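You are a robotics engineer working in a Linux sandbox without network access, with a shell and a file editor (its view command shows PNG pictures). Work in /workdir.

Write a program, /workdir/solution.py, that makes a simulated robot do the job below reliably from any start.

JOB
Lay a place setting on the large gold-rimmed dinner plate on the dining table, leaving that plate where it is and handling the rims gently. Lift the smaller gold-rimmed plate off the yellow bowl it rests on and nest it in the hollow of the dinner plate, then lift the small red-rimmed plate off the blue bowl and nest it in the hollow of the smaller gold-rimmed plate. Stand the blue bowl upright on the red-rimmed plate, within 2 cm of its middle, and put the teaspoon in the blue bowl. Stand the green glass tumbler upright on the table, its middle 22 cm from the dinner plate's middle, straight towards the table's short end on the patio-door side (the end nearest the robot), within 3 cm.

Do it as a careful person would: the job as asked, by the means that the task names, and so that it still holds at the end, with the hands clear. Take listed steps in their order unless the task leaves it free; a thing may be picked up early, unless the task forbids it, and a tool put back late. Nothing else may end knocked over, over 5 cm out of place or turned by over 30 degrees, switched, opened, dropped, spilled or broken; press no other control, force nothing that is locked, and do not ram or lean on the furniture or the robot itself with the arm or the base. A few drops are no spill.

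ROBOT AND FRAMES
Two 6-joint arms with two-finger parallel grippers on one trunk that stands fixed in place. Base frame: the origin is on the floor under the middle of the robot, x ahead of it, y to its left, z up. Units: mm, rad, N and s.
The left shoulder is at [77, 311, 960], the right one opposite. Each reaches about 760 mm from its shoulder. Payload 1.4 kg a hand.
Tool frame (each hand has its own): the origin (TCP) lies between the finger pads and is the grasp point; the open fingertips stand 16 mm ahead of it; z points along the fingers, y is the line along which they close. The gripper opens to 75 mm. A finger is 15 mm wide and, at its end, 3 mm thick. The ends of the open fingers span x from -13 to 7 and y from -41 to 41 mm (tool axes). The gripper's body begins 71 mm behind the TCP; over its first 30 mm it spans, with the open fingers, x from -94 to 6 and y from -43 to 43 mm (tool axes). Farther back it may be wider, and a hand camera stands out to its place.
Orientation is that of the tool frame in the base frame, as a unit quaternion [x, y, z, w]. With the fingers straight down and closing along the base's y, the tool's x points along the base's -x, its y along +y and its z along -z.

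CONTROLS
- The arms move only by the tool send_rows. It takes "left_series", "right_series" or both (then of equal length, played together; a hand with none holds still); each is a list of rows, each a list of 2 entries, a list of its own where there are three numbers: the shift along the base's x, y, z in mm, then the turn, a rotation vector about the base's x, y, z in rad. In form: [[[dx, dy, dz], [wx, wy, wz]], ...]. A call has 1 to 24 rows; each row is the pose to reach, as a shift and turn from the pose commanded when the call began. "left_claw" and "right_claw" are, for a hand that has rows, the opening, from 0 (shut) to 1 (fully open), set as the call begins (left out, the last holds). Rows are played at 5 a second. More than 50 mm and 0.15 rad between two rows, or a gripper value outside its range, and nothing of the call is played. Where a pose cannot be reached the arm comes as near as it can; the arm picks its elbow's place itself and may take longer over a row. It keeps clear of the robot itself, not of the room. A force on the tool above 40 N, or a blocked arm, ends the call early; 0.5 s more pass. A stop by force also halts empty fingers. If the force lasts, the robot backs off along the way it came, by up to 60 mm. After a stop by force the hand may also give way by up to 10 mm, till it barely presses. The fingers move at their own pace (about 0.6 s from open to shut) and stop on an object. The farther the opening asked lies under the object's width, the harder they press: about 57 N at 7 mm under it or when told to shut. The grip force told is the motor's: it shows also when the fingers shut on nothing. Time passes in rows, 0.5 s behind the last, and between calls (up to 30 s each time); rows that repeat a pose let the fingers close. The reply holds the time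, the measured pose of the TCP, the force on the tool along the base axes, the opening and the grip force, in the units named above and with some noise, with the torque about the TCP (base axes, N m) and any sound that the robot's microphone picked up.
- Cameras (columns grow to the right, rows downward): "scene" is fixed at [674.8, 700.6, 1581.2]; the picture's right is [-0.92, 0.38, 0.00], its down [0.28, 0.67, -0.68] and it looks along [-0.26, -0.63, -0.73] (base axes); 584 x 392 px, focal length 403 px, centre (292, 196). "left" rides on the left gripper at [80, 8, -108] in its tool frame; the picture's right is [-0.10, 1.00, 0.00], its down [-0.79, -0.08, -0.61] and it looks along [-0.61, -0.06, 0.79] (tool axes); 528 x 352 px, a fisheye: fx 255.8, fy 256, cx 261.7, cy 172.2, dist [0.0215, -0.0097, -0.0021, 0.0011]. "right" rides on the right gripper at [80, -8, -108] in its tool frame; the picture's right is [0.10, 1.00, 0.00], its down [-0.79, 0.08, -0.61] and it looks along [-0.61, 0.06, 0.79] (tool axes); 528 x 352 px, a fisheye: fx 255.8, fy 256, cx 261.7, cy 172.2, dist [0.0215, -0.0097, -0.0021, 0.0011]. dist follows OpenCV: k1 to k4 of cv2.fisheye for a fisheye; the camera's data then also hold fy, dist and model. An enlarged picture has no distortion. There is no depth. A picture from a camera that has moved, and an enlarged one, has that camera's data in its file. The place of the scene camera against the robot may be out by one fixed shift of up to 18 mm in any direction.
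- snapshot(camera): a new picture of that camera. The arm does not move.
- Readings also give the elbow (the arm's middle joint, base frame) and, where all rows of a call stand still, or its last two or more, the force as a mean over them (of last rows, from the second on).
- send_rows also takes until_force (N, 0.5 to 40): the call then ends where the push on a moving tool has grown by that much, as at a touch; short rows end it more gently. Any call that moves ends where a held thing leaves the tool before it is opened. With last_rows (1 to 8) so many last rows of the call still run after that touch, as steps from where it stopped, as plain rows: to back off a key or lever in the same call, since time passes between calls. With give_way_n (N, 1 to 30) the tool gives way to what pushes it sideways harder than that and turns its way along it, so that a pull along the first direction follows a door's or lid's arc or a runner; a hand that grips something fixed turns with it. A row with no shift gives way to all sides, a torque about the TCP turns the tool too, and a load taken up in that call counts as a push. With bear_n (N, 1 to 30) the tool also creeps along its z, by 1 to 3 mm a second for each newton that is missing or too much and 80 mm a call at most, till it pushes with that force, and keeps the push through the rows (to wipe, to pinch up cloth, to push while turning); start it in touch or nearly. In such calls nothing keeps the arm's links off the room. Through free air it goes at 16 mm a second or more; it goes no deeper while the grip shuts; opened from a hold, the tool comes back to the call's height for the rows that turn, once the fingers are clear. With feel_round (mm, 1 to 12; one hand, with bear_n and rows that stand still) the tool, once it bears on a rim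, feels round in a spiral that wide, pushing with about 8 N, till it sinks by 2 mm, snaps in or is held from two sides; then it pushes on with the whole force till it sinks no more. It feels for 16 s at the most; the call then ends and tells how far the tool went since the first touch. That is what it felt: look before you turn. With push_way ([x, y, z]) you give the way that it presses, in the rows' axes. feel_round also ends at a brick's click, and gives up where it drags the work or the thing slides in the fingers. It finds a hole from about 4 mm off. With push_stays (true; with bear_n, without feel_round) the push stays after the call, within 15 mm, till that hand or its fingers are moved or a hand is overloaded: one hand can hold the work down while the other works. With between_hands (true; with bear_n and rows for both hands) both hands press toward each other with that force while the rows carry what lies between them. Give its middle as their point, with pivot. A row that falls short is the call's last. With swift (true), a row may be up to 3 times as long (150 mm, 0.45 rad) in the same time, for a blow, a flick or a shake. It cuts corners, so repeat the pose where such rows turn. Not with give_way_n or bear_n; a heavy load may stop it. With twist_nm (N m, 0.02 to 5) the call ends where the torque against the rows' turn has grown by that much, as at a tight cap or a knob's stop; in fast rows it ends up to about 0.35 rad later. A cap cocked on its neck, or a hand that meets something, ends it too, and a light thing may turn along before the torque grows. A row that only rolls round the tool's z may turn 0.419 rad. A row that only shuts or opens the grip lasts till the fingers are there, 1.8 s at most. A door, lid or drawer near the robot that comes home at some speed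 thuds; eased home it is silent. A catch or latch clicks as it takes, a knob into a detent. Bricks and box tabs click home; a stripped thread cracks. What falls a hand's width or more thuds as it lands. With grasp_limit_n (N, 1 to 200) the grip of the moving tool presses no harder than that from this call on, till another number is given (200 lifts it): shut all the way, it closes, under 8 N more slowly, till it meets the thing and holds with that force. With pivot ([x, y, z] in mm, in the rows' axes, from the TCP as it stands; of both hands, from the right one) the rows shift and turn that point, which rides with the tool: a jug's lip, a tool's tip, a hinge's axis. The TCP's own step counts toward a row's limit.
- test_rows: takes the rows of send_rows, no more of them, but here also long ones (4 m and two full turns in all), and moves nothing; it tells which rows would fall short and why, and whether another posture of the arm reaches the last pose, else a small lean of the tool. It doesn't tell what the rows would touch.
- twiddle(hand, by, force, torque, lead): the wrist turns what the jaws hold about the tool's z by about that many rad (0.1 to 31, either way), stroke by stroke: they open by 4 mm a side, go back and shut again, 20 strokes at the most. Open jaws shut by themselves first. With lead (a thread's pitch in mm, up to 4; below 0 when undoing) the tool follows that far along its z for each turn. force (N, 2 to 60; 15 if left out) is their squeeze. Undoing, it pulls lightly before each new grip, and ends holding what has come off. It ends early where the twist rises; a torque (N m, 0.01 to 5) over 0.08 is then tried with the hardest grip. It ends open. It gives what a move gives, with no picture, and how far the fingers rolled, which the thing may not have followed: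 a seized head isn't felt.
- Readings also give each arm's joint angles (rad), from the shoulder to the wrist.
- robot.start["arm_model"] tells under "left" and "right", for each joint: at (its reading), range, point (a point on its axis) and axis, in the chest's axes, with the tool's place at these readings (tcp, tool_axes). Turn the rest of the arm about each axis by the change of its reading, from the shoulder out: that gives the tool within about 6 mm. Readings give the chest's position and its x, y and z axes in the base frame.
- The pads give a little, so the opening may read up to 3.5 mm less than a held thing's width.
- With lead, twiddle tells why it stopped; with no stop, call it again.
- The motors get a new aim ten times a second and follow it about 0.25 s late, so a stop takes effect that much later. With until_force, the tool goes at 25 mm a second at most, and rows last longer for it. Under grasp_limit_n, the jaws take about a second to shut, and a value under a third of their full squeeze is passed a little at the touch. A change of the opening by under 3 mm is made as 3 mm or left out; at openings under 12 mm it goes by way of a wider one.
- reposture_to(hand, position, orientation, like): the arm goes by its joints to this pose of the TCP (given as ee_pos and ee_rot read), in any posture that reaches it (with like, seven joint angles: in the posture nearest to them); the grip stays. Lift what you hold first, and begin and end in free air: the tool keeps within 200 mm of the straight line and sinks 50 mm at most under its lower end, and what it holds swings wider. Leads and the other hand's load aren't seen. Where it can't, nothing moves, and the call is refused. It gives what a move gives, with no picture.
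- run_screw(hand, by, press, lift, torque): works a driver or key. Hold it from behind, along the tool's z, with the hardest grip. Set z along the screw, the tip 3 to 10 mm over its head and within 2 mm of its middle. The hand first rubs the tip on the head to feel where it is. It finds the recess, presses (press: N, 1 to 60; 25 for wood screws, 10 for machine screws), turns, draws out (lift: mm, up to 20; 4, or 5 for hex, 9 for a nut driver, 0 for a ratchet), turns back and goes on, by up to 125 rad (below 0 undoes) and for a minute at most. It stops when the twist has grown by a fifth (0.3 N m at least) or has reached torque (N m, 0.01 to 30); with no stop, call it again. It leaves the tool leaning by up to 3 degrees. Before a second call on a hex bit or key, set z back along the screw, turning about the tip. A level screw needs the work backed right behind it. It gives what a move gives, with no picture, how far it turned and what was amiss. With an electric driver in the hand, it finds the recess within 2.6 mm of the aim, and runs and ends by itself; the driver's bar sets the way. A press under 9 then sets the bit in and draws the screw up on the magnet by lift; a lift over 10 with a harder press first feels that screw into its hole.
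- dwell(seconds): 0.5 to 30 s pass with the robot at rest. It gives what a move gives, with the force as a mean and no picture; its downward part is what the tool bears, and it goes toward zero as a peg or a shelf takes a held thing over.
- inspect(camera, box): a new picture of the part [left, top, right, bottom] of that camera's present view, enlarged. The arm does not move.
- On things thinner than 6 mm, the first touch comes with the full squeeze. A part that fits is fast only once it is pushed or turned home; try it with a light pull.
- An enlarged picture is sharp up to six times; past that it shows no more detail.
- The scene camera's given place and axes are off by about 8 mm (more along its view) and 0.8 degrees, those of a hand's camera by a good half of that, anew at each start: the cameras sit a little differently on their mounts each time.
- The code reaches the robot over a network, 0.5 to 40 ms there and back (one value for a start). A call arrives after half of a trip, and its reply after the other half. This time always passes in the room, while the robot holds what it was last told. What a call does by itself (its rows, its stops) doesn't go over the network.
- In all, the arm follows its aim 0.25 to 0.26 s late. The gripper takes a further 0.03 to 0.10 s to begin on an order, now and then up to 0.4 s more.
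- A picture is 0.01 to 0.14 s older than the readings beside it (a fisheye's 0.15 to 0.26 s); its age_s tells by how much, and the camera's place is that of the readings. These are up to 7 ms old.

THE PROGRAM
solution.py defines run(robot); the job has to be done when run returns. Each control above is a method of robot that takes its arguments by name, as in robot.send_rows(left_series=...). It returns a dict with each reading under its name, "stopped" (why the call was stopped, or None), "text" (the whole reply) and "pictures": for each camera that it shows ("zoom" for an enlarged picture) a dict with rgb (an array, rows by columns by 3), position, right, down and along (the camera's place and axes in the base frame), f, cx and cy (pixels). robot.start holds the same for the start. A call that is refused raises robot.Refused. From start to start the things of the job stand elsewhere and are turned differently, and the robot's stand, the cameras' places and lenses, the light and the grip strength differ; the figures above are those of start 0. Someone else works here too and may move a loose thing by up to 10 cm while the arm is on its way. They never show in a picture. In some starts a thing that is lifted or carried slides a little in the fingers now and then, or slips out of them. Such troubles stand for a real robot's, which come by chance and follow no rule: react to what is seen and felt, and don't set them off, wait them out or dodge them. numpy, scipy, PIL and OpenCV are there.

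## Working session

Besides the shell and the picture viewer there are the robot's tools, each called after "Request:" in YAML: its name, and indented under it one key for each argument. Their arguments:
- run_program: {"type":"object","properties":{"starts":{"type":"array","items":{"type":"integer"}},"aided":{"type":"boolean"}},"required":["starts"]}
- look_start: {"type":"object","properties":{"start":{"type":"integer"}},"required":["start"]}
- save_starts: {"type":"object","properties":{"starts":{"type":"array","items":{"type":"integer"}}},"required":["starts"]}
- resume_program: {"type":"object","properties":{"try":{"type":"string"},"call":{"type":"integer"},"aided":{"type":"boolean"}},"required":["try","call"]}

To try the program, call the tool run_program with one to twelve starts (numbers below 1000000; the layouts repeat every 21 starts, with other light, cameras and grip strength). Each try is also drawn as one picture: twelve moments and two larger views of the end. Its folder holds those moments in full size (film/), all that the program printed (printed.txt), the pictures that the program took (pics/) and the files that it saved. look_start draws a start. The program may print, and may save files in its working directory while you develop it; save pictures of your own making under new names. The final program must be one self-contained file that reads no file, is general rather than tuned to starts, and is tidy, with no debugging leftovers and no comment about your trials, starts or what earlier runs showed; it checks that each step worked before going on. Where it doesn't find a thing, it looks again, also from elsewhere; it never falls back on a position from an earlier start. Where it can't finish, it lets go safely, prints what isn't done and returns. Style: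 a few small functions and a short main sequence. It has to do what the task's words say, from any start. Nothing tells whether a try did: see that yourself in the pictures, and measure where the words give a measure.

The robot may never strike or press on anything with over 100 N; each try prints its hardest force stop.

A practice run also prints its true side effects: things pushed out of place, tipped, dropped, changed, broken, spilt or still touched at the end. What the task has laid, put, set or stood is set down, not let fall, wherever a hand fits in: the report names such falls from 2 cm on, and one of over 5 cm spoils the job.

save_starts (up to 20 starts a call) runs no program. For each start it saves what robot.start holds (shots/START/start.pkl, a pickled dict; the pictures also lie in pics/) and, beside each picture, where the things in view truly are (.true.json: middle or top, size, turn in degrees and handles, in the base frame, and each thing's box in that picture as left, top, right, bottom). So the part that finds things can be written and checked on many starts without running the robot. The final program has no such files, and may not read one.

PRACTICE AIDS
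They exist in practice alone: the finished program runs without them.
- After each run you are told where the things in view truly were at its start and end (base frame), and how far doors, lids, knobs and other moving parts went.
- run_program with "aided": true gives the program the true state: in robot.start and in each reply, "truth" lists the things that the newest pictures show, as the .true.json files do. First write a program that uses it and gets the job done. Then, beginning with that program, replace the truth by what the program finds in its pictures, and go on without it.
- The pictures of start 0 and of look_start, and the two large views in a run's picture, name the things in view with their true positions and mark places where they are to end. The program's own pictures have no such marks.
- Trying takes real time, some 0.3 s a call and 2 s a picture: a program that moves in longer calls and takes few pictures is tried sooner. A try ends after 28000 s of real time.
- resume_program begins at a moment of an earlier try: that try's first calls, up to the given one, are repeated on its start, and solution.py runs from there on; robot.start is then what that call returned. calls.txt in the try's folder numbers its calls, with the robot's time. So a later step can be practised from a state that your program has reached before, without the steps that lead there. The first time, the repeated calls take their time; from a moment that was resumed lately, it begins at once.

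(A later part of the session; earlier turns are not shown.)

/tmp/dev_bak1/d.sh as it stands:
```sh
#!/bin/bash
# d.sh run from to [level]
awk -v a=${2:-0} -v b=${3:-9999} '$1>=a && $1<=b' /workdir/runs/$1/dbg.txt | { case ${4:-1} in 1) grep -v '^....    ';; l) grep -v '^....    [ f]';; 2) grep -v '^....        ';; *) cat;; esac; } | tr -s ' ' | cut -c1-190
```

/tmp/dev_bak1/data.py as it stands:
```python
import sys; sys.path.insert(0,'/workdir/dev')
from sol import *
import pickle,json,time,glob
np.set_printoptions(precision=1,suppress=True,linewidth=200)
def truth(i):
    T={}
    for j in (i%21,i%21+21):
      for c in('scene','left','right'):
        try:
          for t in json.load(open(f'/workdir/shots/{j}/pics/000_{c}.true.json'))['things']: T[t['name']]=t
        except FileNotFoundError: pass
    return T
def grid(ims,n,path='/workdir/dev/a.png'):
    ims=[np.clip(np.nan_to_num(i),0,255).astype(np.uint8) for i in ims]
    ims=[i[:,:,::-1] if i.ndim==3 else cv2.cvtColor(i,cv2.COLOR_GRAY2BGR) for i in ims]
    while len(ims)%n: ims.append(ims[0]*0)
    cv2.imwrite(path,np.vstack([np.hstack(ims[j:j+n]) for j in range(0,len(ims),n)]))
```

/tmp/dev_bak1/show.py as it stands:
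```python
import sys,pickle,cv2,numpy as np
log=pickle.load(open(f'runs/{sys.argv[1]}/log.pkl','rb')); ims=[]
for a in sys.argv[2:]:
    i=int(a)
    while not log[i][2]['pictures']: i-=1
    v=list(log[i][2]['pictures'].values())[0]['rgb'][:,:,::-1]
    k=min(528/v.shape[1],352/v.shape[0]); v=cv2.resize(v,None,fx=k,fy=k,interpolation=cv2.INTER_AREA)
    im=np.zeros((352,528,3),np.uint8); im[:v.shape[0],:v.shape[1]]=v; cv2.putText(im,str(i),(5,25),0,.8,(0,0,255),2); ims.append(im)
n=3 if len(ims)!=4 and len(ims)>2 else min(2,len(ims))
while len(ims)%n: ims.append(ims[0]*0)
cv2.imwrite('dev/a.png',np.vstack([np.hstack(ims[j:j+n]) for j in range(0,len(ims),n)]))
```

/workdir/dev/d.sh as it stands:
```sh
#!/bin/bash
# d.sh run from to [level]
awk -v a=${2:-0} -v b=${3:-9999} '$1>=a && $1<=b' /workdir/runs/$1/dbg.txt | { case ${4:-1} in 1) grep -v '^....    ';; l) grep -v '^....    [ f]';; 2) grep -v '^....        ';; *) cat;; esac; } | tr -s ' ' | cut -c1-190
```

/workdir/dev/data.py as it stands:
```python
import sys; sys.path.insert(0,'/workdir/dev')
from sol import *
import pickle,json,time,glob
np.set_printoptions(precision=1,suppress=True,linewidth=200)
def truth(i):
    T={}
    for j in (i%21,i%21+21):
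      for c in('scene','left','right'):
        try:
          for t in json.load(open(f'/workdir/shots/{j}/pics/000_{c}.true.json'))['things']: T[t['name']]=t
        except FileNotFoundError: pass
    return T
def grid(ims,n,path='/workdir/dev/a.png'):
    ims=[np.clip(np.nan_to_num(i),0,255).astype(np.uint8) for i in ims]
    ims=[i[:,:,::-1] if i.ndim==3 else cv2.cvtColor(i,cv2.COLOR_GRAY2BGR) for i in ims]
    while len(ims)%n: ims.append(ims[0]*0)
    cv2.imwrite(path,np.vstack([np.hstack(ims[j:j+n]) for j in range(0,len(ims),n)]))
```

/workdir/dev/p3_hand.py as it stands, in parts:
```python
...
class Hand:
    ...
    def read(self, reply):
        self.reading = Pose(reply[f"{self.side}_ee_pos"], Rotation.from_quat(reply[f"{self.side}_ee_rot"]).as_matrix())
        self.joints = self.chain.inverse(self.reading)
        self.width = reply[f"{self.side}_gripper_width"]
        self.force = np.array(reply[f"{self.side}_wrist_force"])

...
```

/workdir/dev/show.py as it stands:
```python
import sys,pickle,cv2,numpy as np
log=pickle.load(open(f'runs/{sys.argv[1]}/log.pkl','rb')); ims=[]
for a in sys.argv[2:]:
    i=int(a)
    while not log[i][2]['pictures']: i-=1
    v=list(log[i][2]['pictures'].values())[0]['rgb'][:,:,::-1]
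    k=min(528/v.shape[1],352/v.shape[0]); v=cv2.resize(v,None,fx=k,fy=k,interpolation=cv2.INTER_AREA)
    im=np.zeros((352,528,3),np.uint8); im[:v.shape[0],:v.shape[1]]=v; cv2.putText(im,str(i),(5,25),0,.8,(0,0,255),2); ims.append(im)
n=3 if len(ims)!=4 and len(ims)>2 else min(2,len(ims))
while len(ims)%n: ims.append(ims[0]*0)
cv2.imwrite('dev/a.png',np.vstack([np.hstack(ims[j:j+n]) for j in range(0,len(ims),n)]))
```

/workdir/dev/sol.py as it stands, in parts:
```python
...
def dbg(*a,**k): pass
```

Request:
run_program:
  starts: [108,109,110,111,112,113,114,115,116,117,118,119]

```text
start 108: the program ran to its end; ended at 302 s after 218 calls; force stops 0; side effects: none; picture: runs/021_start108/film.png
truly, at the start (base frame, mm): gold rimmed dessert plate middle [480.0, 270.0, 859.0], turned -180.0 degrees; gold rimmed dinner plate middle [443.0, 7.0, 781.0], turned 180.0 degrees; holiday side plate middle [480.0, -259.0, 834.0], turned -180.0 degrees; blue cereal bowl middle [480.0, -260.0, 802.0], turned -180.0 degrees; green juice tumbler middle [238.0, -247.0, 813.0], turned -3.0 degrees; teaspoon middle [265.0, 261.0, 773.0], turned 102.0 degrees; pewter centerpiece dish middle [470.0, 700.0, 810.0], turned -180.0 degrees; yellow latte bowl middle [480.0, 270.0, 810.0], turned -180.0 degrees
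truly, at the end (base frame, mm): gold rimmed dessert plate middle [442.0, 6.0, 782.0], turned 158.0 degrees; gold rimmed dinner plate middle [443.0, 7.0, 781.0], turned -180.0 degrees; holiday side plate middle [440.0, 4.0, 785.0], turned 180.0 degrees; blue cereal bowl middle [441.0, 4.0, 813.0], turned -165.0 degrees; green juice tumbler middle [449.0, -211.0, 813.0], turned -2.0 degrees; teaspoon middle [437.0, -16.0, 821.0], turned 80.0 degrees; yellow latte bowl middle [480.0, 270.0, 810.0], turned 180.0 degrees
The place is laid.

start 109: the program ran to its end; ended at 293 s after 212 calls; force stops 0; side effects: none; picture: runs/021_start109/film.png
truly, at the start (base frame, mm): gold rimmed dessert plate middle [530.0, 220.0, 859.0], turned -180.0 degrees; gold rimmed dinner plate middle [523.0, -80.0, 781.0], turned 180.0 degrees; holiday side plate middle [530.0, -309.0, 834.0], turned -180.0 degrees; blue cereal bowl middle [530.0, -310.0, 802.0], turned -180.0 degrees; green juice tumbler middle [306.0, -137.0, 813.0], turned -107.0 degrees; teaspoon middle [303.0, 49.0, 773.0], turned -68.0 degrees; yellow latte bowl middle [530.0, 220.0, 810.0], turned -180.0 degrees; pewter centerpiece dish middle [520.0, 650.0, 810.0], turned -180.0 degrees; red ceramic tree middle [830.0, 250.0, 880.0], turned -180.0 degrees
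truly, at the end (base frame, mm): gold rimmed dessert plate middle [521.0, -80.0, 782.0], turned 143.0 degrees; gold rimmed dinner plate middle [523.0, -80.0, 781.0], turned 180.0 degrees; holiday side plate middle [523.0, -79.0, 785.0], turned -160.0 degrees; blue cereal bowl middle [522.0, -78.0, 813.0], turned -168.0 degrees; green juice tumbler middle [522.0, -298.0, 813.0], turned -108.0 degrees; teaspoon middle [529.0, -57.0, 821.0], turned -90.0 degrees; yellow latte bowl middle [530.0, 220.0, 810.0], turned -180.0 degrees; pewter centerpiece dish middle [520.0, 650.0, 810.0], turned -180.0 degrees
The place is laid.

start 110: the program ran to its end; ended at 495 s after 305 calls; force stops 0; side effects: none; picture: runs/021_start110/film.png
truly, at the start (base frame, mm): gold rimmed dessert plate middle [530.0, 320.0, 859.0], turned -180.0 degrees; gold rimmed dinner plate middle [495.0, 97.0, 781.0], turned 180.0 degrees; holiday side plate middle [530.0, -209.0, 834.0], turned -180.0 degrees; blue cereal bowl middle [530.0, -210.0, 802.0], turned -180.0 degrees; green juice tumbler middle [308.0, 48.0, 813.0], turned -21.0 degrees; teaspoon middle [368.0, 315.0, 773.0], turned 99.0 degrees; pewter centerpiece dish middle [520.0, 750.0, 810.0], turned -180.0 degrees; yellow latte bowl middle [530.0, 320.0, 810.0], turned -180.0 degrees
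truly, at the end (base frame, mm): gold rimmed dessert plate middle [494.0, 94.0, 782.0], turned 151.0 degrees; gold rimmed dinner plate middle [495.0, 97.0, 781.0], turned -180.0 degrees; holiday side plate middle [493.0, 95.0, 785.0], turned -165.0 degrees; blue cereal bowl middle [491.0, 95.0, 813.0], turned 178.0 degrees; green juice tumbler middle [502.0, -119.0, 813.0], turned -22.0 degrees; teaspoon middle [491.0, 75.0, 820.0], turned 91.0 degrees
Setback with the teaspoon: stopped in row 8 (left hand): the held thing left the tool; the commanded pose is now the measured one
The place is laid.

start 111: the program ran to its end; ended at 280 s after 212 calls; force stops 0; side effects: none; picture: runs/021_start111/film.png
truly, at the start (base frame, mm): gold rimmed dessert plate middle [480.0, 220.0, 859.0], turned -180.0 degrees; gold rimmed dinner plate middle [449.0, -75.0, 781.0], turned 180.0 degrees; holiday side plate middle [480.0, -309.0, 834.0], turned -180.0 degrees; blue cereal bowl middle [480.0, -310.0, 802.0], turned -180.0 degrees; green juice tumbler middle [341.0, -295.0, 813.0], turned 16.0 degrees; dining table top [740.0, 725.0, 770.0], turned -180.0 degrees; teaspoon middle [282.0, 172.0, 773.0], turned -114.0 degrees; yellow latte bowl middle [480.0, 220.0, 810.0], turned -180.0 degrees; pewter centerpiece dish middle [470.0, 650.0, 810.0], turned -180.0 degrees
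truly, at the end (base frame, mm): gold rimmed dessert plate middle [448.0, -74.0, 782.0], turned 148.0 degrees; gold rimmed dinner plate middle [449.0, -75.0, 781.0], turned -180.0 degrees; holiday side plate middle [446.0, -76.0, 785.0], turned -151.0 degrees; blue cereal bowl middle [444.0, -76.0, 813.0], turned 172.0 degrees; green juice tumbler middle [450.0, -293.0, 813.0], turned 17.0 degrees; teaspoon middle [464.0, -81.0, 820.0], turned 168.0 degrees; yellow latte bowl middle [480.0, 220.0, 810.0], turned 179.0 degrees; pewter centerpiece dish middle [470.0, 650.0, 810.0], turned -180.0 degrees
The place is laid.

start 112: the program ran to its end; ended at 415 s after 257 calls; force stops 0; side effects: none; picture: runs/021_start112/film.png
truly, at the start (base frame, mm): gold rimmed dessert plate middle [580.0, 270.0, 859.0], turned -180.0 degrees; gold rimmed dinner plate middle [613.0, -15.0, 781.0], turned 180.0 degrees; holiday side plate middle [580.0, -259.0, 834.0], turned -180.0 degrees; blue cereal bowl middle [580.0, -260.0, 802.0], turned -180.0 degrees; green juice tumbler middle [435.0, -218.0, 813.0], turned -80.0 degrees; teaspoon middle [390.0, 257.0, 773.0], turned -155.0 degrees; yellow latte bowl middle [580.0, 270.0, 810.0], turned -180.0 degrees; pewter centerpiece dish middle [570.0, 700.0, 810.0], turned -180.0 degrees
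truly, at the end (base frame, mm): gold rimmed dessert plate middle [610.0, -13.0, 782.0], turned 160.0 degrees; gold rimmed dinner plate middle [613.0, -15.0, 781.0], turned 180.0 degrees; holiday side plate middle [613.0, -14.0, 785.0], turned 180.0 degrees; blue cereal bowl middle [611.0, -15.0, 813.0], turned -178.0 degrees; green juice tumbler middle [616.0, -232.0, 813.0], turned -80.0 degrees; teaspoon middle [628.0, -28.0, 820.0], turned 147.0 degrees
The place is laid.

start 113: the program ran to its end; ended at 304 s after 218 calls; force stops 0; side effects: none; picture: runs/021_start113/film.png
truly, at the start (base frame, mm): gold rimmed dessert plate middle [530.0, 270.0, 859.0], turned -180.0 degrees; gold rimmed dinner plate middle [544.0, -14.0, 781.0], turned 180.0 degrees; holiday side plate middle [530.0, -259.0, 834.0], turned -180.0 degrees; blue cereal bowl middle [530.0, -260.0, 802.0], turned -180.0 degrees; green juice tumbler middle [349.0, -168.0, 813.0], turned 118.0 degrees; teaspoon middle [379.0, 226.0, 773.0], turned -123.0 degrees; yellow latte bowl middle [530.0, 270.0, 810.0], turned -180.0 degrees; pewter centerpiece dish middle [520.0, 700.0, 810.0], turned -180.0 degrees; red ceramic tree middle [830.0, 300.0, 880.0], turned -180.0 degrees
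truly, at the end (base frame, mm): gold rimmed dessert plate middle [542.0, -14.0, 782.0], turned 150.0 degrees; gold rimmed dinner plate middle [544.0, -14.0, 781.0], turned -180.0 degrees; holiday side plate middle [543.0, -15.0, 785.0], turned -177.0 degrees; blue cereal bowl middle [545.0, -16.0, 813.0], turned 179.0 degrees; green juice tumbler middle [548.0, -231.0, 813.0], turned 117.0 degrees; teaspoon middle [565.0, -11.0, 821.0], turned -161.0 degrees; yellow latte bowl middle [530.0, 270.0, 810.0], turned 180.0 degrees
The place is laid.

start 114: the program ran to its end; ended at 293 s after 207 calls; force stops 0; side effects: none; picture: runs/021_start114/film.png
truly, at the start (base frame, mm): gold rimmed dessert plate middle [530.0, 320.0, 859.0], turned -180.0 degrees; gold rimmed dinner plate middle [602.0, 65.0, 781.0], turned 180.0 degrees; holiday side plate middle [530.0, -209.0, 834.0], turned -180.0 degrees; blue cereal bowl middle [530.0, -210.0, 802.0], turned -180.0 degrees; green juice tumbler middle [291.0, -156.0, 813.0], turned 178.0 degrees; teaspoon middle [301.0, 320.0, 773.0], turned 120.0 degrees; pewter centerpiece dish middle [520.0, 750.0, 810.0], turned -180.0 degrees; yellow latte bowl middle [530.0, 320.0, 810.0], turned -180.0 degrees
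truly, at the end (base frame, mm): gold rimmed dessert plate middle [598.0, 65.0, 782.0], turned 161.0 degrees; gold rimmed dinner plate middle [601.0, 65.0, 781.0], turned 180.0 degrees; holiday side plate middle [600.0, 64.0, 785.0], turned 173.0 degrees; blue cereal bowl middle [602.0, 65.0, 813.0], turned 179.0 degrees; green juice tumbler middle [609.0, -151.0, 813.0], turned 178.0 degrees; teaspoon middle [618.0, 49.0, 820.0], turned 125.0 degrees; yellow latte bowl middle [530.0, 320.0, 810.0], turned -180.0 degrees
The place is laid.

start 115: the program ran to its end; ended at 333 s after 234 calls; force stops 0; side effects: none; picture: runs/021_start115/film.png
truly, at the start (base frame, mm): gold rimmed dessert plate middle [530.0, 220.0, 859.0], turned -180.0 degrees; gold rimmed dinner plate middle [520.0, -9.0, 781.0], turned 180.0 degrees; holiday side plate middle [530.0, -309.0, 834.0], turned -180.0 degrees; blue cereal bowl middle [530.0, -310.0, 802.0], turned -180.0 degrees; green juice tumbler middle [393.0, -239.0, 813.0], turned -11.0 degrees; teaspoon middle [322.0, 2.0, 773.0], turned 119.0 degrees; yellow latte bowl middle [530.0, 220.0, 810.0], turned -180.0 degrees; pewter centerpiece dish middle [520.0, 650.0, 810.0], turned -180.0 degrees; red ceramic tree middle [830.0, 250.0, 880.0], turned -180.0 degrees
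truly, at the end (base frame, mm): gold rimmed dessert plate middle [520.0, -5.0, 782.0], turned 159.0 degrees; gold rimmed dinner plate middle [520.0, -9.0, 781.0], turned -180.0 degrees; holiday side plate middle [522.0, -5.0, 785.0], turned -179.0 degrees; blue cereal bowl middle [522.0, -7.0, 813.0], turned 179.0 degrees; green juice tumbler middle [526.0, -227.0, 813.0], turned -11.0 degrees; teaspoon middle [540.0, -22.0, 821.0], turned 123.0 degrees; yellow latte bowl middle [530.0, 220.0, 810.0], turned 180.0 degrees; pewter centerpiece dish middle [520.0, 650.0, 810.0], turned -180.0 degrees
Setback with the teaspoon: the teaspoon is not in the fingers
The place is laid.

start 116: the program ran to its end; ended at 297 s after 212 calls; force stops 0; side effects: none; picture: runs/021_start116/film.png
truly, at the start (base frame, mm): gold rimmed dessert plate middle [480.0, 270.0, 859.0], turned -180.0 degrees; gold rimmed dinner plate middle [465.0, -24.0, 781.0], turned 180.0 degrees; holiday side plate middle [480.0, -259.0, 834.0], turned -180.0 degrees; blue cereal bowl middle [480.0, -260.0, 802.0], turned -180.0 degrees; green juice tumbler middle [273.0, -225.0, 813.0], turned -106.0 degrees; teaspoon middle [285.0, 280.0, 773.0], turned -97.0 degrees; yellow latte bowl middle [480.0, 270.0, 810.0], turned -180.0 degrees; red ceramic tree middle [780.0, 300.0, 880.0], turned -180.0 degrees; pewter centerpiece dish middle [470.0, 700.0, 810.0], turned -180.0 degrees
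truly, at the end (base frame, mm): gold rimmed dessert plate middle [463.0, -20.0, 782.0], turned 159.0 degrees; gold rimmed dinner plate middle [465.0, -24.0, 781.0], turned -180.0 degrees; holiday side plate middle [462.0, -24.0, 785.0], turned -167.0 degrees; blue cereal bowl middle [464.0, -26.0, 813.0], turned -165.0 degrees; green juice tumbler middle [466.0, -243.0, 813.0], turned -104.0 degrees; teaspoon middle [484.0, -22.0, 820.0], turned -171.0 degrees; yellow latte bowl middle [480.0, 270.0, 810.0], turned -180.0 degrees
The place is laid.

start 117: the program ran to its end; ended at 404 s after 250 calls; force stops 0; side effects: none; picture: runs/021_start117/film.png
truly, at the start (base frame, mm): gold rimmed dessert plate middle [530.0, 220.0, 859.0], turned -180.0 degrees; gold rimmed dinner plate middle [457.0, -8.0, 781.0], turned 180.0 degrees; holiday side plate middle [530.0, -309.0, 834.0], turned -180.0 degrees; blue cereal bowl middle [530.0, -310.0, 802.0], turned -180.0 degrees; green juice tumbler middle [391.0, -269.0, 813.0], turned -59.0 degrees; teaspoon middle [335.0, 237.0, 773.0], turned 174.0 degrees; yellow latte bowl middle [530.0, 220.0, 810.0], turned -180.0 degrees; pewter centerpiece dish middle [520.0, 650.0, 810.0], turned -180.0 degrees; red ceramic tree middle [830.0, 250.0, 880.0], turned -180.0 degrees
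truly, at the end (base frame, mm): gold rimmed dessert plate middle [454.0, -10.0, 782.0], turned 150.0 degrees; gold rimmed dinner plate middle [457.0, -8.0, 781.0], turned -180.0 degrees; holiday side plate middle [456.0, -9.0, 785.0], turned -178.0 degrees; blue cereal bowl middle [453.0, -9.0, 813.0], turned -176.0 degrees; green juice tumbler middle [461.0, -226.0, 813.0], turned -60.0 degrees; teaspoon middle [477.0, -10.0, 821.0], turned -179.0 degrees
The place is laid.

start 118: the program ran to its end; ended at 292 s after 207 calls; force stops 0; side effects: none; picture: runs/021_start118/film.png
truly, at the start (base frame, mm): gold rimmed dessert plate middle [530.0, 320.0, 859.0], turned -180.0 degrees; gold rimmed dinner plate middle [525.0, 56.0, 781.0], turned 180.0 degrees; holiday side plate middle [530.0, -209.0, 834.0], turned -180.0 degrees; blue cereal bowl middle [530.0, -210.0, 802.0], turned -180.0 degrees; green juice tumbler middle [312.0, -79.0, 813.0], turned -96.0 degrees; teaspoon middle [316.0, 204.0, 773.0], turned -72.0 degrees; pewter centerpiece dish middle [520.0, 750.0, 810.0], turned -180.0 degrees; yellow latte bowl middle [530.0, 320.0, 810.0], turned -180.0 degrees
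truly, at the end (base frame, mm): gold rimmed dessert plate middle [526.0, 54.0, 782.0], turned 148.0 degrees; gold rimmed dinner plate middle [525.0, 56.0, 781.0], turned 180.0 degrees; holiday side plate middle [528.0, 54.0, 785.0], turned -180.0 degrees; blue cereal bowl middle [527.0, 55.0, 813.0], turned 179.0 degrees; green juice tumbler middle [525.0, -160.0, 813.0], turned -96.0 degrees; teaspoon middle [537.0, 74.0, 821.0], turned -110.0 degrees; yellow latte bowl middle [530.0, 320.0, 810.0], turned -180.0 degrees
The place is laid.

start 119: the program ran to its end; ended at 211 s after 185 calls; force stops 0; side effects: none; picture: runs/021_start119/film.png
truly, at the start (base frame, mm): gold rimmed dessert plate middle [480.0, 271.0, 859.0], turned -180.0 degrees; gold rimmed dinner plate middle [551.0, 23.0, 781.0], turned 180.0 degrees; holiday side plate middle [480.0, -259.0, 834.0], turned -180.0 degrees; blue cereal bowl middle [480.0, -260.0, 802.0], turned -180.0 degrees; green juice tumbler middle [233.0, -41.0, 813.0], turned -136.0 degrees; teaspoon middle [288.0, 180.0, 773.0], turned -177.0 degrees; pewter centerpiece dish middle [470.0, 700.0, 810.0], turned -180.0 degrees; yellow latte bowl middle [480.0, 270.0, 810.0], turned -180.0 degrees
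truly, at the end (base frame, mm): gold rimmed dessert plate middle [550.0, 24.0, 782.0], turned 169.0 degrees; gold rimmed dinner plate middle [551.0, 23.0, 781.0], turned 180.0 degrees; holiday side plate middle [556.0, 24.0, 785.0], turned -180.0 degrees; blue cereal bowl middle [479.0, -260.0, 802.0], turned -180.0 degrees; green juice tumbler middle [555.0, -193.0, 813.0], turned 175.0 degrees; teaspoon middle [288.0, 180.0, 773.0], turned -177.0 degrees; yellow latte bowl middle [480.0, 270.0, 810.0], turned 180.0 degrees
Setback with the red-rimmed plate: there is no room to move the red-rimmed plate
Setback with the red-rimmed plate: there is no room to move the red-rimmed plate
Setback with the red-rimmed plate: there is no room to move the red-rimmed plate
Setback with the red-rimmed plate: there is no room to move the red-rimmed plate
Not in place: red-rimmed plate, blue bowl, teaspoon.
```

```bash
cd /workdir; bash dev/d.sh 021_start119 72 125 2 | grep -v "find green\|find yellow"; echo; bash dev/d.sh 021_start115 148 190 3 | grep -v "find green\|find yellow\|find blue" | head -40
```

```text
 72 find dinner plate [573.5 24.7 769.9]/[-0. -0.] 1.00
 72 RESULT smaller gold-rimmed plate [-1.3 0.3 -0.1] 0.03
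 75 find red-rimmed plate [ 506.9 -258.5 826.6]/[-0.2 0.5] 1.00
 76 find smaller gold-rimmed plate [572.2 25. 774.2]/[-0. 0.] 1.00
 77 find red-rimmed plate [ 506.9 -258.6 826.6]/[-0.2 0.5] 1.00
 77 PLAN red-rimmed plate right 7.03 [(30, 18), (30, 18)] 896.56
 80 find red-rimmed plate [ 501.4 -264. 825.8]/[-0.4 1.9] 0.78
 80 learn right miss [5.5 5.4 0.7] [1.5 0.2] seen 0.78 sd [1.7 0.9 1.1] chi 4.32
 83 find red-rimmed plate [ 506.9 -258.5 826.6]/[-0.2 0.5] 1.00
 84 at side tip [ 445. -291.2 837. ] pitch 17.72 w 18.00 F [-0.7 0. 2.6]
 86 shut side tip [ 447.8 -291.9 837.1] pitch 17.54 w 2.60 F [-2. -0.7 2.5]
 88 lift side tip [ 444.3 -290.6 898. ] pitch 10.15 w 2.60 F [ 0.2 1.9 -4.9]
 89 find red-rimmed plate [ 504.2 -255.3 896.5]/[-8.8 -2.8] 0.68
 89 held [ 508.1 -258.6 898.8]/[-7.1 -3.3] [ 504.2 -255.3 896.5]/[-8.8 -2.8] tip [16.6 -1.1 -3. ]
 90 over side tip [508.9 -11.1 889.5] pitch 12.56 w 2.60 F [-2.4 -1.2 -0.2]
 91 find smaller gold-rimmed plate [572.3 25.1 774.4]/[-0. -0.] 0.78
 92 find red-rimmed plate [567. 22.7 882.5]/[-5.7 -1.9] 0.97
 92 held [567.8 25.5 885.2]/[-5.9 -3.1] [567. 22.7 882.5]/[-5.7 -1.9] tip [18.9 0.6 -1.3]
 93 low side tip [515.7 -6.6 819.9] pitch 25.28 w 2.60 F [-2.1 -1.4 0.5]
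 94 find red-rimmed plate [571.5 23.8 797.3]/[5.7 3.6] 0.97
 94 held [571.4 25. 798.2]/[5.8 3.5] [571.5 23.8 797.3]/[5.7 3.6] tip [19.3 1.6 -0.3]
 97 touch side tip [517.1 -4.7 807.9] pitch 24.47 w 2.50 F [-0.4 -1.9 1.9]
 99 flat side tip [516.4 -5.1 797.4] pitch 27.61 w 12.40 F [-2.6 -1. -0.5]
100 out side tip [485.7 -24.3 803.3] pitch 28.08 w 12.50 F [ 0.2 0.5 -2.2]
106 find red-rimmed plate [578.4 25.7 778. ]/[0. 0.] 1.00
107 find smaller gold-rimmed plate [581.2 33.6 785.9]/[-0.5 -0. ] 0.51
108 find smaller gold-rimmed plate [581.7 34.2 787. ]/[-0.6 0.1] 0.59
109 find smaller gold-rimmed plate [581.2 33.6 785.9]/[-0.6 -0.1] 0.55
109 RESULT red-rimmed plate [ -2.8 -7.9 -12.2] 0.01
112 find blue bowl [ 507.4 -258.6 771.1]/[-0.4 0.3] 0.93
113 find smaller gold-rimmed plate [581.2 33.6 786. ]/[-0.7 -0.1] 0.50
114 find smaller gold-rimmed plate [581.9 34.3 787.2]/[-0.6 0.1] 0.60
115 find smaller gold-rimmed plate [581.3 33.8 786.1]/[-0.6 -0.1] 0.53
116 find red-rimmed plate [578.4 25.7 778. ]/[0. 0.] 1.00
116 SETBACK there is no room to move the red-rimmed plate
117 find red-rimmed plate [578.4 25.7 778. ]/[0. 0.] 1.00
118 find smaller gold-rimmed plate [581.2 33.7 786. ]/[-0.7 -0. ] 0.53
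119 find smaller gold-rimmed plate [581.8 34.2 787.1]/[-0.6 0.2] 0.61
120 find smaller gold-rimmed plate [581.4 33.9 786.2]/[-0.6 -0.1] 0.51
120 RESULT red-rimmed plate [ -2.8 -8. -12.2] 0.01
123 find blue bowl [ 507.4 -258.6 771.1]/[-0.4 0.3] 0.94
124 find smaller gold-rimmed plate [581.3 33.7 786.2]/[-0.7 -0. ] 0.55
125 find red-rimmed plate [578.3 25.7 778. ]/[ 0. -0.] 1.00
125 SETBACK there is no room to move the red-rimmed plate

148 find teaspoon [ 510.1 -153.2 770. ]/[0. 0.] 0.40
149 go [ 0.9 -0.5 1.1] [ 0. -0.3 0.2] [ 0.8 -0.1 1.6] 27.50
150 go [-0.1 -1.2 -2. ] [-0.2 0.3 0. ] [ 1. -0.6 3.8] 27.50
151 go [-1.1 -0.2 -6.8] [-0.2 0.3 0.1] [-0.8 -0.7 5.8] 27.50
152 go [ -0.4 -0.9 -11.6] [-0.4 0.4 -0.4] [-0.1 -0.4 7.9] 27.50
153 go [ 1.4 0.4 -5.3] [-0.1 -0.2 -0.4] [-2.8 -2.6 3.9] 0.00
153 at spoon tip [316.5 8.8 776. ] pitch 79.57 w 0.00 F [-2.8 -2.6 3.9]
155 shut spoon tip [316.5 8.7 776.4] pitch 79.47 w 0.00 F [-1. -0.9 2.7]
155 SETBACK the teaspoon is not in the fingers
157 go [-0.2 1.7 2.1] [ 0.4 -0.2 0.1] [-0.4 0.7 -2. ] 20.00
158 go [1.5 1.5 0.8] [ 0.2 -0.3 -0.2] [-3.1 -3. -2.6] 20.00
167 find teaspoon [387.8 -8.1 770. ]/[0. 0.] 0.48
168 find teaspoon [368.9 -86.2 770. ]/[0. 0.] 0.64
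169 find teaspoon [368.3 -86.6 770. ]/[0. 0.] 0.65
171 PLAN teaspoon right 41.13 [(120, 80), (-23, 56)] 895.63
174 find teaspoon [364. -78.7 770. ]/[0. 0.] 0.62
174 learn right miss [ 4.2 -8. -0. ] [-0. -0.] seen 0.62 sd [ 23.9 27.9 128.7] chi 7.28
174 errors [-7.9 -5.3 4.4] [-1. -0.3 0.1 -2. -0.4 0.8]
175 go [0.3 1. 1.2] [ 0. -0.1 0.1] [1.7 0.5 0.4] 28.20
176 find teaspoon [411.3 -52.5 770. ]/[0. 0.] 0.45
177 find teaspoon [ 519.4 -152.1 770. ]/[0. 0.] 0.42
178 find teaspoon [ 436.4 -124.9 770. ]/[0. 0.] 0.46
179 go [0.6 0.3 0.2] [ 0.1 -0.3 0.1] [-0.6 -1.1 1.8] 28.20
180 go [ 0.3 -0.8 -1.6] [-0.1 0.1 0. ] [-1.1 -0.8 1.9] 28.20
181 go [-0.8 1. -5.3] [-0.2 0.1 0.1] [-3. -0.5 5.3] 28.20
182 go [ 0.3 -1.1 -10. ] [-0.2 0.2 -0.1] [-3.4 -3.7 7.4] 27.90
183 go [-1.1 -0.2 -5.4] [-0.2 0.1 0. ] [-3.7 -2.4 5.7] 11.00
183 at spoon tip [361.5 -73.5 775.5] pitch 79.83 w 11.00 F [-3.7 -2.4 5.7]
185 shut spoon tip [361.8 -73.1 775.8] pitch 79.84 w 7.70 F [-0.5 -2.1 2.1]
186 go [0.7 0.7 2.4] [ 0.2 -0.6 0. ] [ 0.1 0.1 -2.6] 7.70
186 lift spoon tip [360.4 -75.3 894.5] pitch 79.87 w 7.70 F [ 0.1 0.1 -2.6]
187 go [0.8 0.3 0.1] [-0.1 -0.3 -0.1] [-10.4 -9.2 -2. ] 7.70
187 over spoon tip [536.6 -23.7 887.6] pitch 56.21 w 7.70 F [-10.4 -9.2 -2. ]
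189 learn right miss [-1.9 1.1 -6. ] [-0.8 -0.1] seen 0.55 sd [1.4 1.1 1. ] chi 1.69
189 errors [-8.2 -5.5 4.5] [-0.6 0.3 0.2 -2.2 -0.2 0.8]
190 go [1.1 0.7 0.9] [ 0.1 -0.1 -0.1] [0.8 1.4 1.8] 7.70
190 low spoon tip [536.4 -24.2 840.8] pitch 55.98 w 7.70 F [0.8 1.4 1.8]
```

```bash
cd /workdir; bash dev/d.sh 021_start115 136 149 3 | grep -v "find green\|find yellow\|find blue"; python3 dev/show.py 021_start115 141 144 146 147 168 173
```

```text
138 find teaspoon [325.3 -3.9 770. ]/[0. 0.] 0.62
139 find teaspoon [325.2 -4.6 770. ]/[0. 0.] 0.72
141 PLAN teaspoon right 46.40 [(119, 80), (7, 56)] 895.91
144 find teaspoon [327. -4.8 770. ]/[0. 0.] 0.64
144 learn right miss [-1.8 0.2 0. ] [0. 0.] seen 0.64 sd [ 26.9 31.7 121.7] chi 0.10
144 errors [-8.1 -3. 3.7] [-0.5 -0.3 0.2 -1.9 -0.7 0.9]
145 go [-0.1 0.6 0.9] [-0. -0.2 0.3] [-2.7 -1.5 1.3] 44.70
146 find teaspoon [413.4 -10.9 770. ]/[0. 0.] 0.49
147 find teaspoon [ 431.5 -116.3 770. ]/[0. 0.] 0.43
148 find teaspoon [ 510.1 -153.2 770. ]/[0. 0.] 0.40
149 go [ 0.9 -0.5 1.1] [ 0. -0.3 0.2] [ 0.8 -0.1 1.6] 27.50
```

View /workdir/dev/a.png

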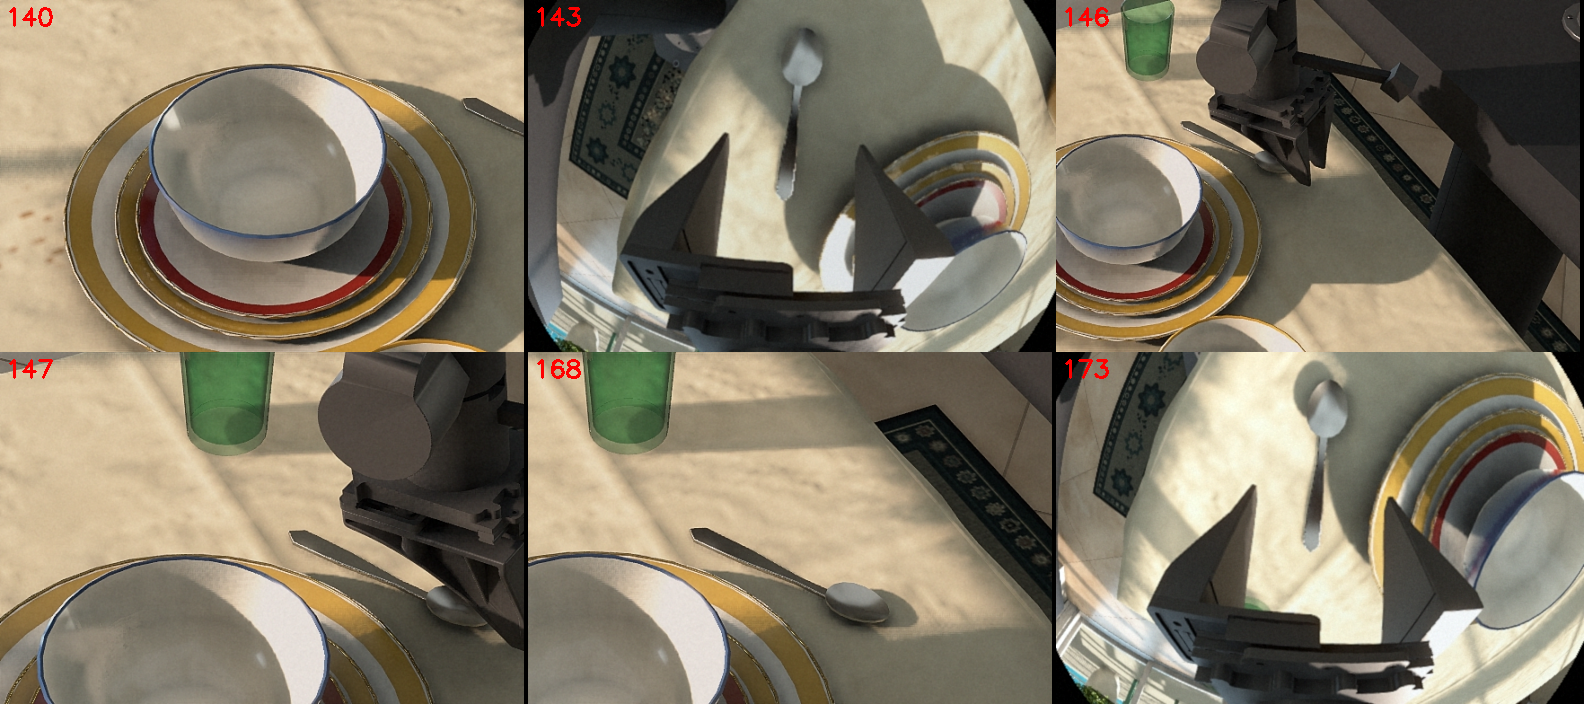

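```bash
cd /workdir; cat > dev/hid.py <<'E'
import sys,glob,re,collections,numpy as np
S=collections.defaultdict(list); H=collections.defaultdict(list)
for run in sorted(sum((glob.glob('runs/'+a+'*') for a in sys.argv[1:]),[])):
    try: L=open(run+'/dbg.txt').read().split('\n')
    except: continue
    cur=None; plans=collections.defaultdict(list); lastfind={}
    for l in L:
        m=re.match(r'\s*(\d+)\s+find (.*?) \[(.*?)\]/.* (\S+)$',l)
        if m:
            lastfind[m[2]]=np.array(m[3].split(),float)
            if cur==m[2]: seq.append(float(m[4]))
        m=re.match(r'\s*(\d+) PLAN (.*?) (left|right)',l)
        if m: cur=m[2]; seq=[]; plans[cur].append((int(m[1]),lastfind.get(cur)))
        if cur and ' learn ' in l: H[cur].append(seq[-1]); seq=[]
        if cur and re.match(r'\s*\d+ at ',l): S[cur].append(seq[-1] if seq else -1); cur=None
    for k,v in plans.items():
        if len(v)>1: print(run[5:],k,[(a[0],int(np.linalg.norm(a[1]-b[1]))) for a,b in zip(v[1:],v)], 'Setback' in open(run+'/printed.txt').read())
for k in S: print(k,'scene',np.sort(S[k])[:25],len(S[k]),'\n  hand',np.sort(H[k])[:20])
E
python3 dev/hid.py 014 016 018 019 020 021
```

```text
014_start0 teaspoon [(204, 8)] True
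014_start51 teaspoon [(231, 76)] False
014_start52 blue bowl [(141, 45)] True
018_start86 blue bowl [(149, 23)] True
018_start88 teaspoon [(180, 90)] False
018_start89 teaspoon [(179, 94)] False
019_start93 teaspoon [(201, 7)] True
020_start102 teaspoon [(187, 65)] False
020_start105 teaspoon [(178, 0), (206, 0)] True
020_start96 teaspoon [(150, 80)] False
020_start97 smaller gold-rimmed plate [(78, 195), (112, 11)] True
021_start110 teaspoon [(212, 6), (231, 89)] True
021_start115 teaspoon [(171, 92)] True
021_start117 teaspoon [(178, 66)] False
smaller gold-rimmed plate scene [0.68 0.76 0.97 1.   1.   1.   1.   1.   1.   1.   1.   1.   1.   1.
 1.   1.   1.   1.   1.   1.   1.   1.   1.   1.   1.  ] 66 
  hand [0.72 0.72 0.78 0.79 0.8  0.8  0.81 0.82 0.83 0.88 0.88 0.91 0.91 0.92
 0.92 0.92 0.93 0.93 0.94 0.94]
red-rimmed plate scene [0.64 0.67 0.69 0.7  0.7  0.73 0.73 0.73 0.74 0.75 0.76 0.78 0.78 0.82
 0.82 0.84 0.84 0.86 0.86 0.88 0.88 0.92 0.97 1.   1.  ] 64 
  hand [0.55 0.56 0.57 0.58 0.59 0.59 0.6  0.62 0.63 0.63 0.64 0.64 0.66 0.67
 0.7  0.7  0.71 0.71 0.73 0.74]
blue bowl scene [0.72 0.74 0.79 0.81 0.82 0.86 0.87 0.88 0.88 0.9  0.9  0.92 0.92 0.92
 0.92 0.93 0.93 0.93 0.93 0.94 0.94 0.94 0.94 0.94 0.94] 63 
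  hand [0.56 0.58 0.58 0.6  0.62 0.62 0.63 0.63 0.64 0.65 0.65 0.68 0.68 0.68
 0.68 0.68 0.69 0.69 0.69 0.7 ]
teaspoon scene [0.32 0.35 0.36 0.37 0.37 0.38 0.38 0.4  0.42 0.42 0.42 0.43 0.43 0.44
 0.44 0.45 0.46 0.46 0.47 0.48 0.48 0.49 0.49 0.52 0.52] 65 
  hand [0.58 0.62 0.63 0.64 0.64 0.64 0.64 0.64 0.65 0.65 0.65 0.66 0.66 0.66
 0.67 0.67 0.67 0.68 0.69 0.69]
green tumbler scene [0.06 0.26 0.47 0.55 0.61 0.61 0.62 0.66 0.71 0.71 0.71 0.76 0.78 0.8
 0.81 0.81 0.82 0.82 0.84 0.85 0.85 0.86 0.86 0.86 0.86] 62 
  hand [0.57 0.57 0.59 0.59 0.59 0.59 0.59 0.6  0.6  0.6  0.61 0.61 0.61 0.62
 0.64 0.65 0.66 0.66 0.68 0.68]
```

```bash
cd /workdir; bash dev/d.sh 021_start112 0 400 2 | grep "teaspoon\|PLAN" | head -50; cat dev/t30.py
```

```text
 55 PLAN smaller gold-rimmed plate left 9.07 [(30, 18), (10, 18)] 900.66
 96 PLAN red-rimmed plate right 9.49 [(20, 18), (20, 18)] 916.98
132 PLAN blue bowl right 5.03 [(28, 72), (30, 72)] 832.38
168 find teaspoon [ 613. -371. 770.]/[0. 0.] 0.71
169 find teaspoon [ 611.4 -367.6 770. ]/[0. 0.] 0.55
170 find teaspoon [ 612.7 -368. 770. ]/[0. 0.] 0.54
171 find teaspoon [ 619.8 -367. 770. ]/[0. 0.] 0.54
172 find teaspoon [ 218.6 -166.8 770. ]/[0. 0.] 0.41
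173 find teaspoon [ 205.4 -167.8 770. ]/[0. 0.] 0.45
174 find teaspoon [383.4 249.2 770. ]/[0. 0.] 0.71
175 find teaspoon [383.7 250. 770. ]/[0. 0.] 0.80
177 PLAN teaspoon left 69.32 [(25, 80), (-30, 41)] 891.89
181 find teaspoon [380.8 253.9 770. ]/[0. 0.] 0.73
184 find teaspoon [379.1 254.9 770. ]/[0. 0.] 0.56
185 find teaspoon [378.9 254.7 770. ]/[0. 0.] 0.57
186 find teaspoon [378.2 254.8 770. ]/[0. 0.] 0.56
220 PLAN green tumbler right 3.06 [(10, 70), (10, 70)] 800.46
from data import *
class Fake:
    start=pickle.load(open(f'/workdir/shots/0/start.pkl','rb'))
def layout(i):
    g=np.random.default_rng(i); X=g.choice([480,530,530,580]); Y=g.choice([220,270,320]); u=g.uniform
    while 1:
        W={YELLOW:[X,Y,770],DESSERT:[X,Y,851],BOWL:[X,Y-530,770],SIDE:[X,Y-530,826],PLATTER:[X-10,Y+430,770],DINNER:[min(X+u(-40,85),620),Y-u(220,305),770],
           GLASS:[X-u(135,250),Y-u(270,530),770],SPOON:[X-u(150,235),Y-u(-20,225),770]}
        if min(apart(W[GLASS],W[DINNER])-180,apart(W[SPOON],W[DINNER])-195,apart(W[SPOON],W[GLASS])-120,apart(W[GLASS],W[BOWL])-138)>0: break
    return {t:Pose(p,turn(u(-3.14,3.14)*UP*(t is SPOON))) for t,p in W.items()}
def one(i):
    tb=Table(Fake); tb.where=layout(i); o=[]
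    for k,th in enumerate(STEPS):
        place=place_for(tb,th)
        if str(k) in sys.argv[1]:
            try: p=plan_move(tb,th,place); o.append((int(p.cost),int(p.rest([60,0,0])[2]-place[2])) if th is SPOON else int(p.cost))
            except Setback: o.append('NONE')
        tb.where[th]=Pose(place)
    return f'{i}:'+','.join(map(str,o)).replace(' ','')
if __name__=='__main__':
    import multiprocessing as mp
    with mp.Pool() as P: print(*P.map(one,eval(sys.argv[2])))
```

```bash
cd /workdir; python3 dev/show.py 021_start112 167 168 173 174;  bash dev/d.sh 021_start112 0 56 2
```

```text
 8 find dinner plate [607.3 -19.5 768. ]/[ 0.9 -0.4] 1.00
 9 find dinner plate [607.6 -20.3 767.1]/[ 0.7 -0.1] 1.00
 10 platter [560. 680. 770.]/[0. 0.]
 11 find smaller gold-rimmed plate [573.5 265.2 850.9]/[-0. -0.] 1.00
 12 find smaller gold-rimmed plate [573.6 264.9 850.6]/[-0. 0.] 1.00
 13 find red-rimmed plate [ 577. -271.4 821.6]/[ 0.1 -0.5] 0.86
 14 find red-rimmed plate [ 575. -264.5 827. ]/[-0.2 0.4] 1.00
 18 mount left [-0.5 4.1 1.7] 0.92
 19 find smaller gold-rimmed plate [573.6 265. 850.7]/[-0. 0.] 1.00
 19 find smaller gold-rimmed plate [565.3 278.8 826.9]/[ 6. -2.2] 0.79
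 19 learn left miss [ 8.3 -13.8 23.8] [-2.2 -6. ] seen 0.79 sd [1.5 0.8 1.3] chi 4.07
 20 find dinner plate [607.7 -20.4 769.8]/[-0. 0.] 0.94
 20 find dinner plate [602.7 -21.6 770.1]/[-0. -0.1] 0.62
 22 mount left [-0.5 4. 1.8] 0.95
 23 find smaller gold-rimmed plate [573.6 265. 850.7]/[-0. 0.] 1.00
 23 find smaller gold-rimmed plate [574.7 265. 854.2]/[-0.2 0.1] 1.00
 23 learn left miss [-1.1 -0.1 -3.6] [0.1 0.2] seen 1.00 sd [1. 0.8 0.9] chi 0.63
 24 find dinner plate [607.6 -20.2 770.2]/[ 0. -0.] 0.85
 24 find dinner plate [608.7 -22.9 767.5]/[0.5 0.5] 0.46
 31 mount right [ 2.9 2. -3.5] 0.92
 32 find red-rimmed plate [ 575. -264.5 827. ]/[-0.2 0.4] 0.98
 32 find red-rimmed plate [ 594.1 -245.6 842.5]/[-3.9 1. ] 0.70
 33 find dinner plate [607.7 -20.3 769.9]/[-0. 0.] 1.00
 33 find dinner plate [619.5 -0.3 786.1]/[-3.7 0.4] 0.64
 35 mount right [ 3. 1.8 -3.3] 0.95
 36 find red-rimmed plate [ 575.1 -264.6 826.9]/[-0.2 0.4] 0.99
 36 find red-rimmed plate [ 606.7 -247.3 838.9]/[-2.6 -1.4] 0.54
 37 find dinner plate [607.7 -20.3 770. ]/[-0. 0.] 1.00
 37 find dinner plate [623.5 2.3 791.2]/[-4. -0.5] 0.87
 37 learn right miss [-15.8 -22.6 -21.2] [-0.5 4. ] seen 0.87 sd [2. 1. 1.5] chi 1.57
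 39 mount right [ 3. 1.8 -3.4] 0.97
 40 find red-rimmed plate [ 575.1 -264.6 826.9]/[-0.2 0.4] 0.99
 40 find red-rimmed plate [ 622.5 -282.9 801.3]/[-0.3 -3.5] 0.29
 41 find dinner plate [607.7 -20.3 769.9]/[-0. 0.] 1.00
 41 find dinner plate [606.9 -14.4 772.7]/[ 0. -0.6] 0.60
 43 mount right [ 3. 1.8 -3.3] 0.97
 44 find red-rimmed plate [ 575. -264.5 827. ]/[-0.2 0.4] 0.99
 44 find red-rimmed plate [ 573.5 -269. 825.5]/[0.6 1.3] 0.75
 44 learn right miss [1.5 4.5 1.5] [ 0.8 -0.8] seen 0.75 sd [5.9 0.9 4.6] chi 1.54
 45 find dinner plate [607.7 -20.4 769.8]/[-0. 0.] 1.00
 45 find dinner plate [601.2 -15.5 768.9]/[-0.2 0. ] 0.55
 49 find green tumbler [ 430.8 -228.8 768.1]/[0. 0.] 1.00
 50 find green tumbler [ 430.6 -226.7 768.7]/[ 0. -0.] 0.90
 51 find green tumbler [ 430.6 -226.1 769.2]/[ 0. -0.] 0.90
 52 find smaller gold-rimmed plate [573.6 265. 850.7]/[-0. 0.] 1.00
 53 find red-rimmed plate [ 575. -264.6 826.9]/[-0.2 0.4] 1.00
 54 find dinner plate [607.6 -20.2 770. ]/[-0. 0.] 1.00
 55 find smaller gold-rimmed plate [573.6 264.9 850.7]/[-0.1 0. ] 1.00
 55 PLAN smaller gold-rimmed plate left 9.07 [(30, 18), (10, 18)] 900.66
```

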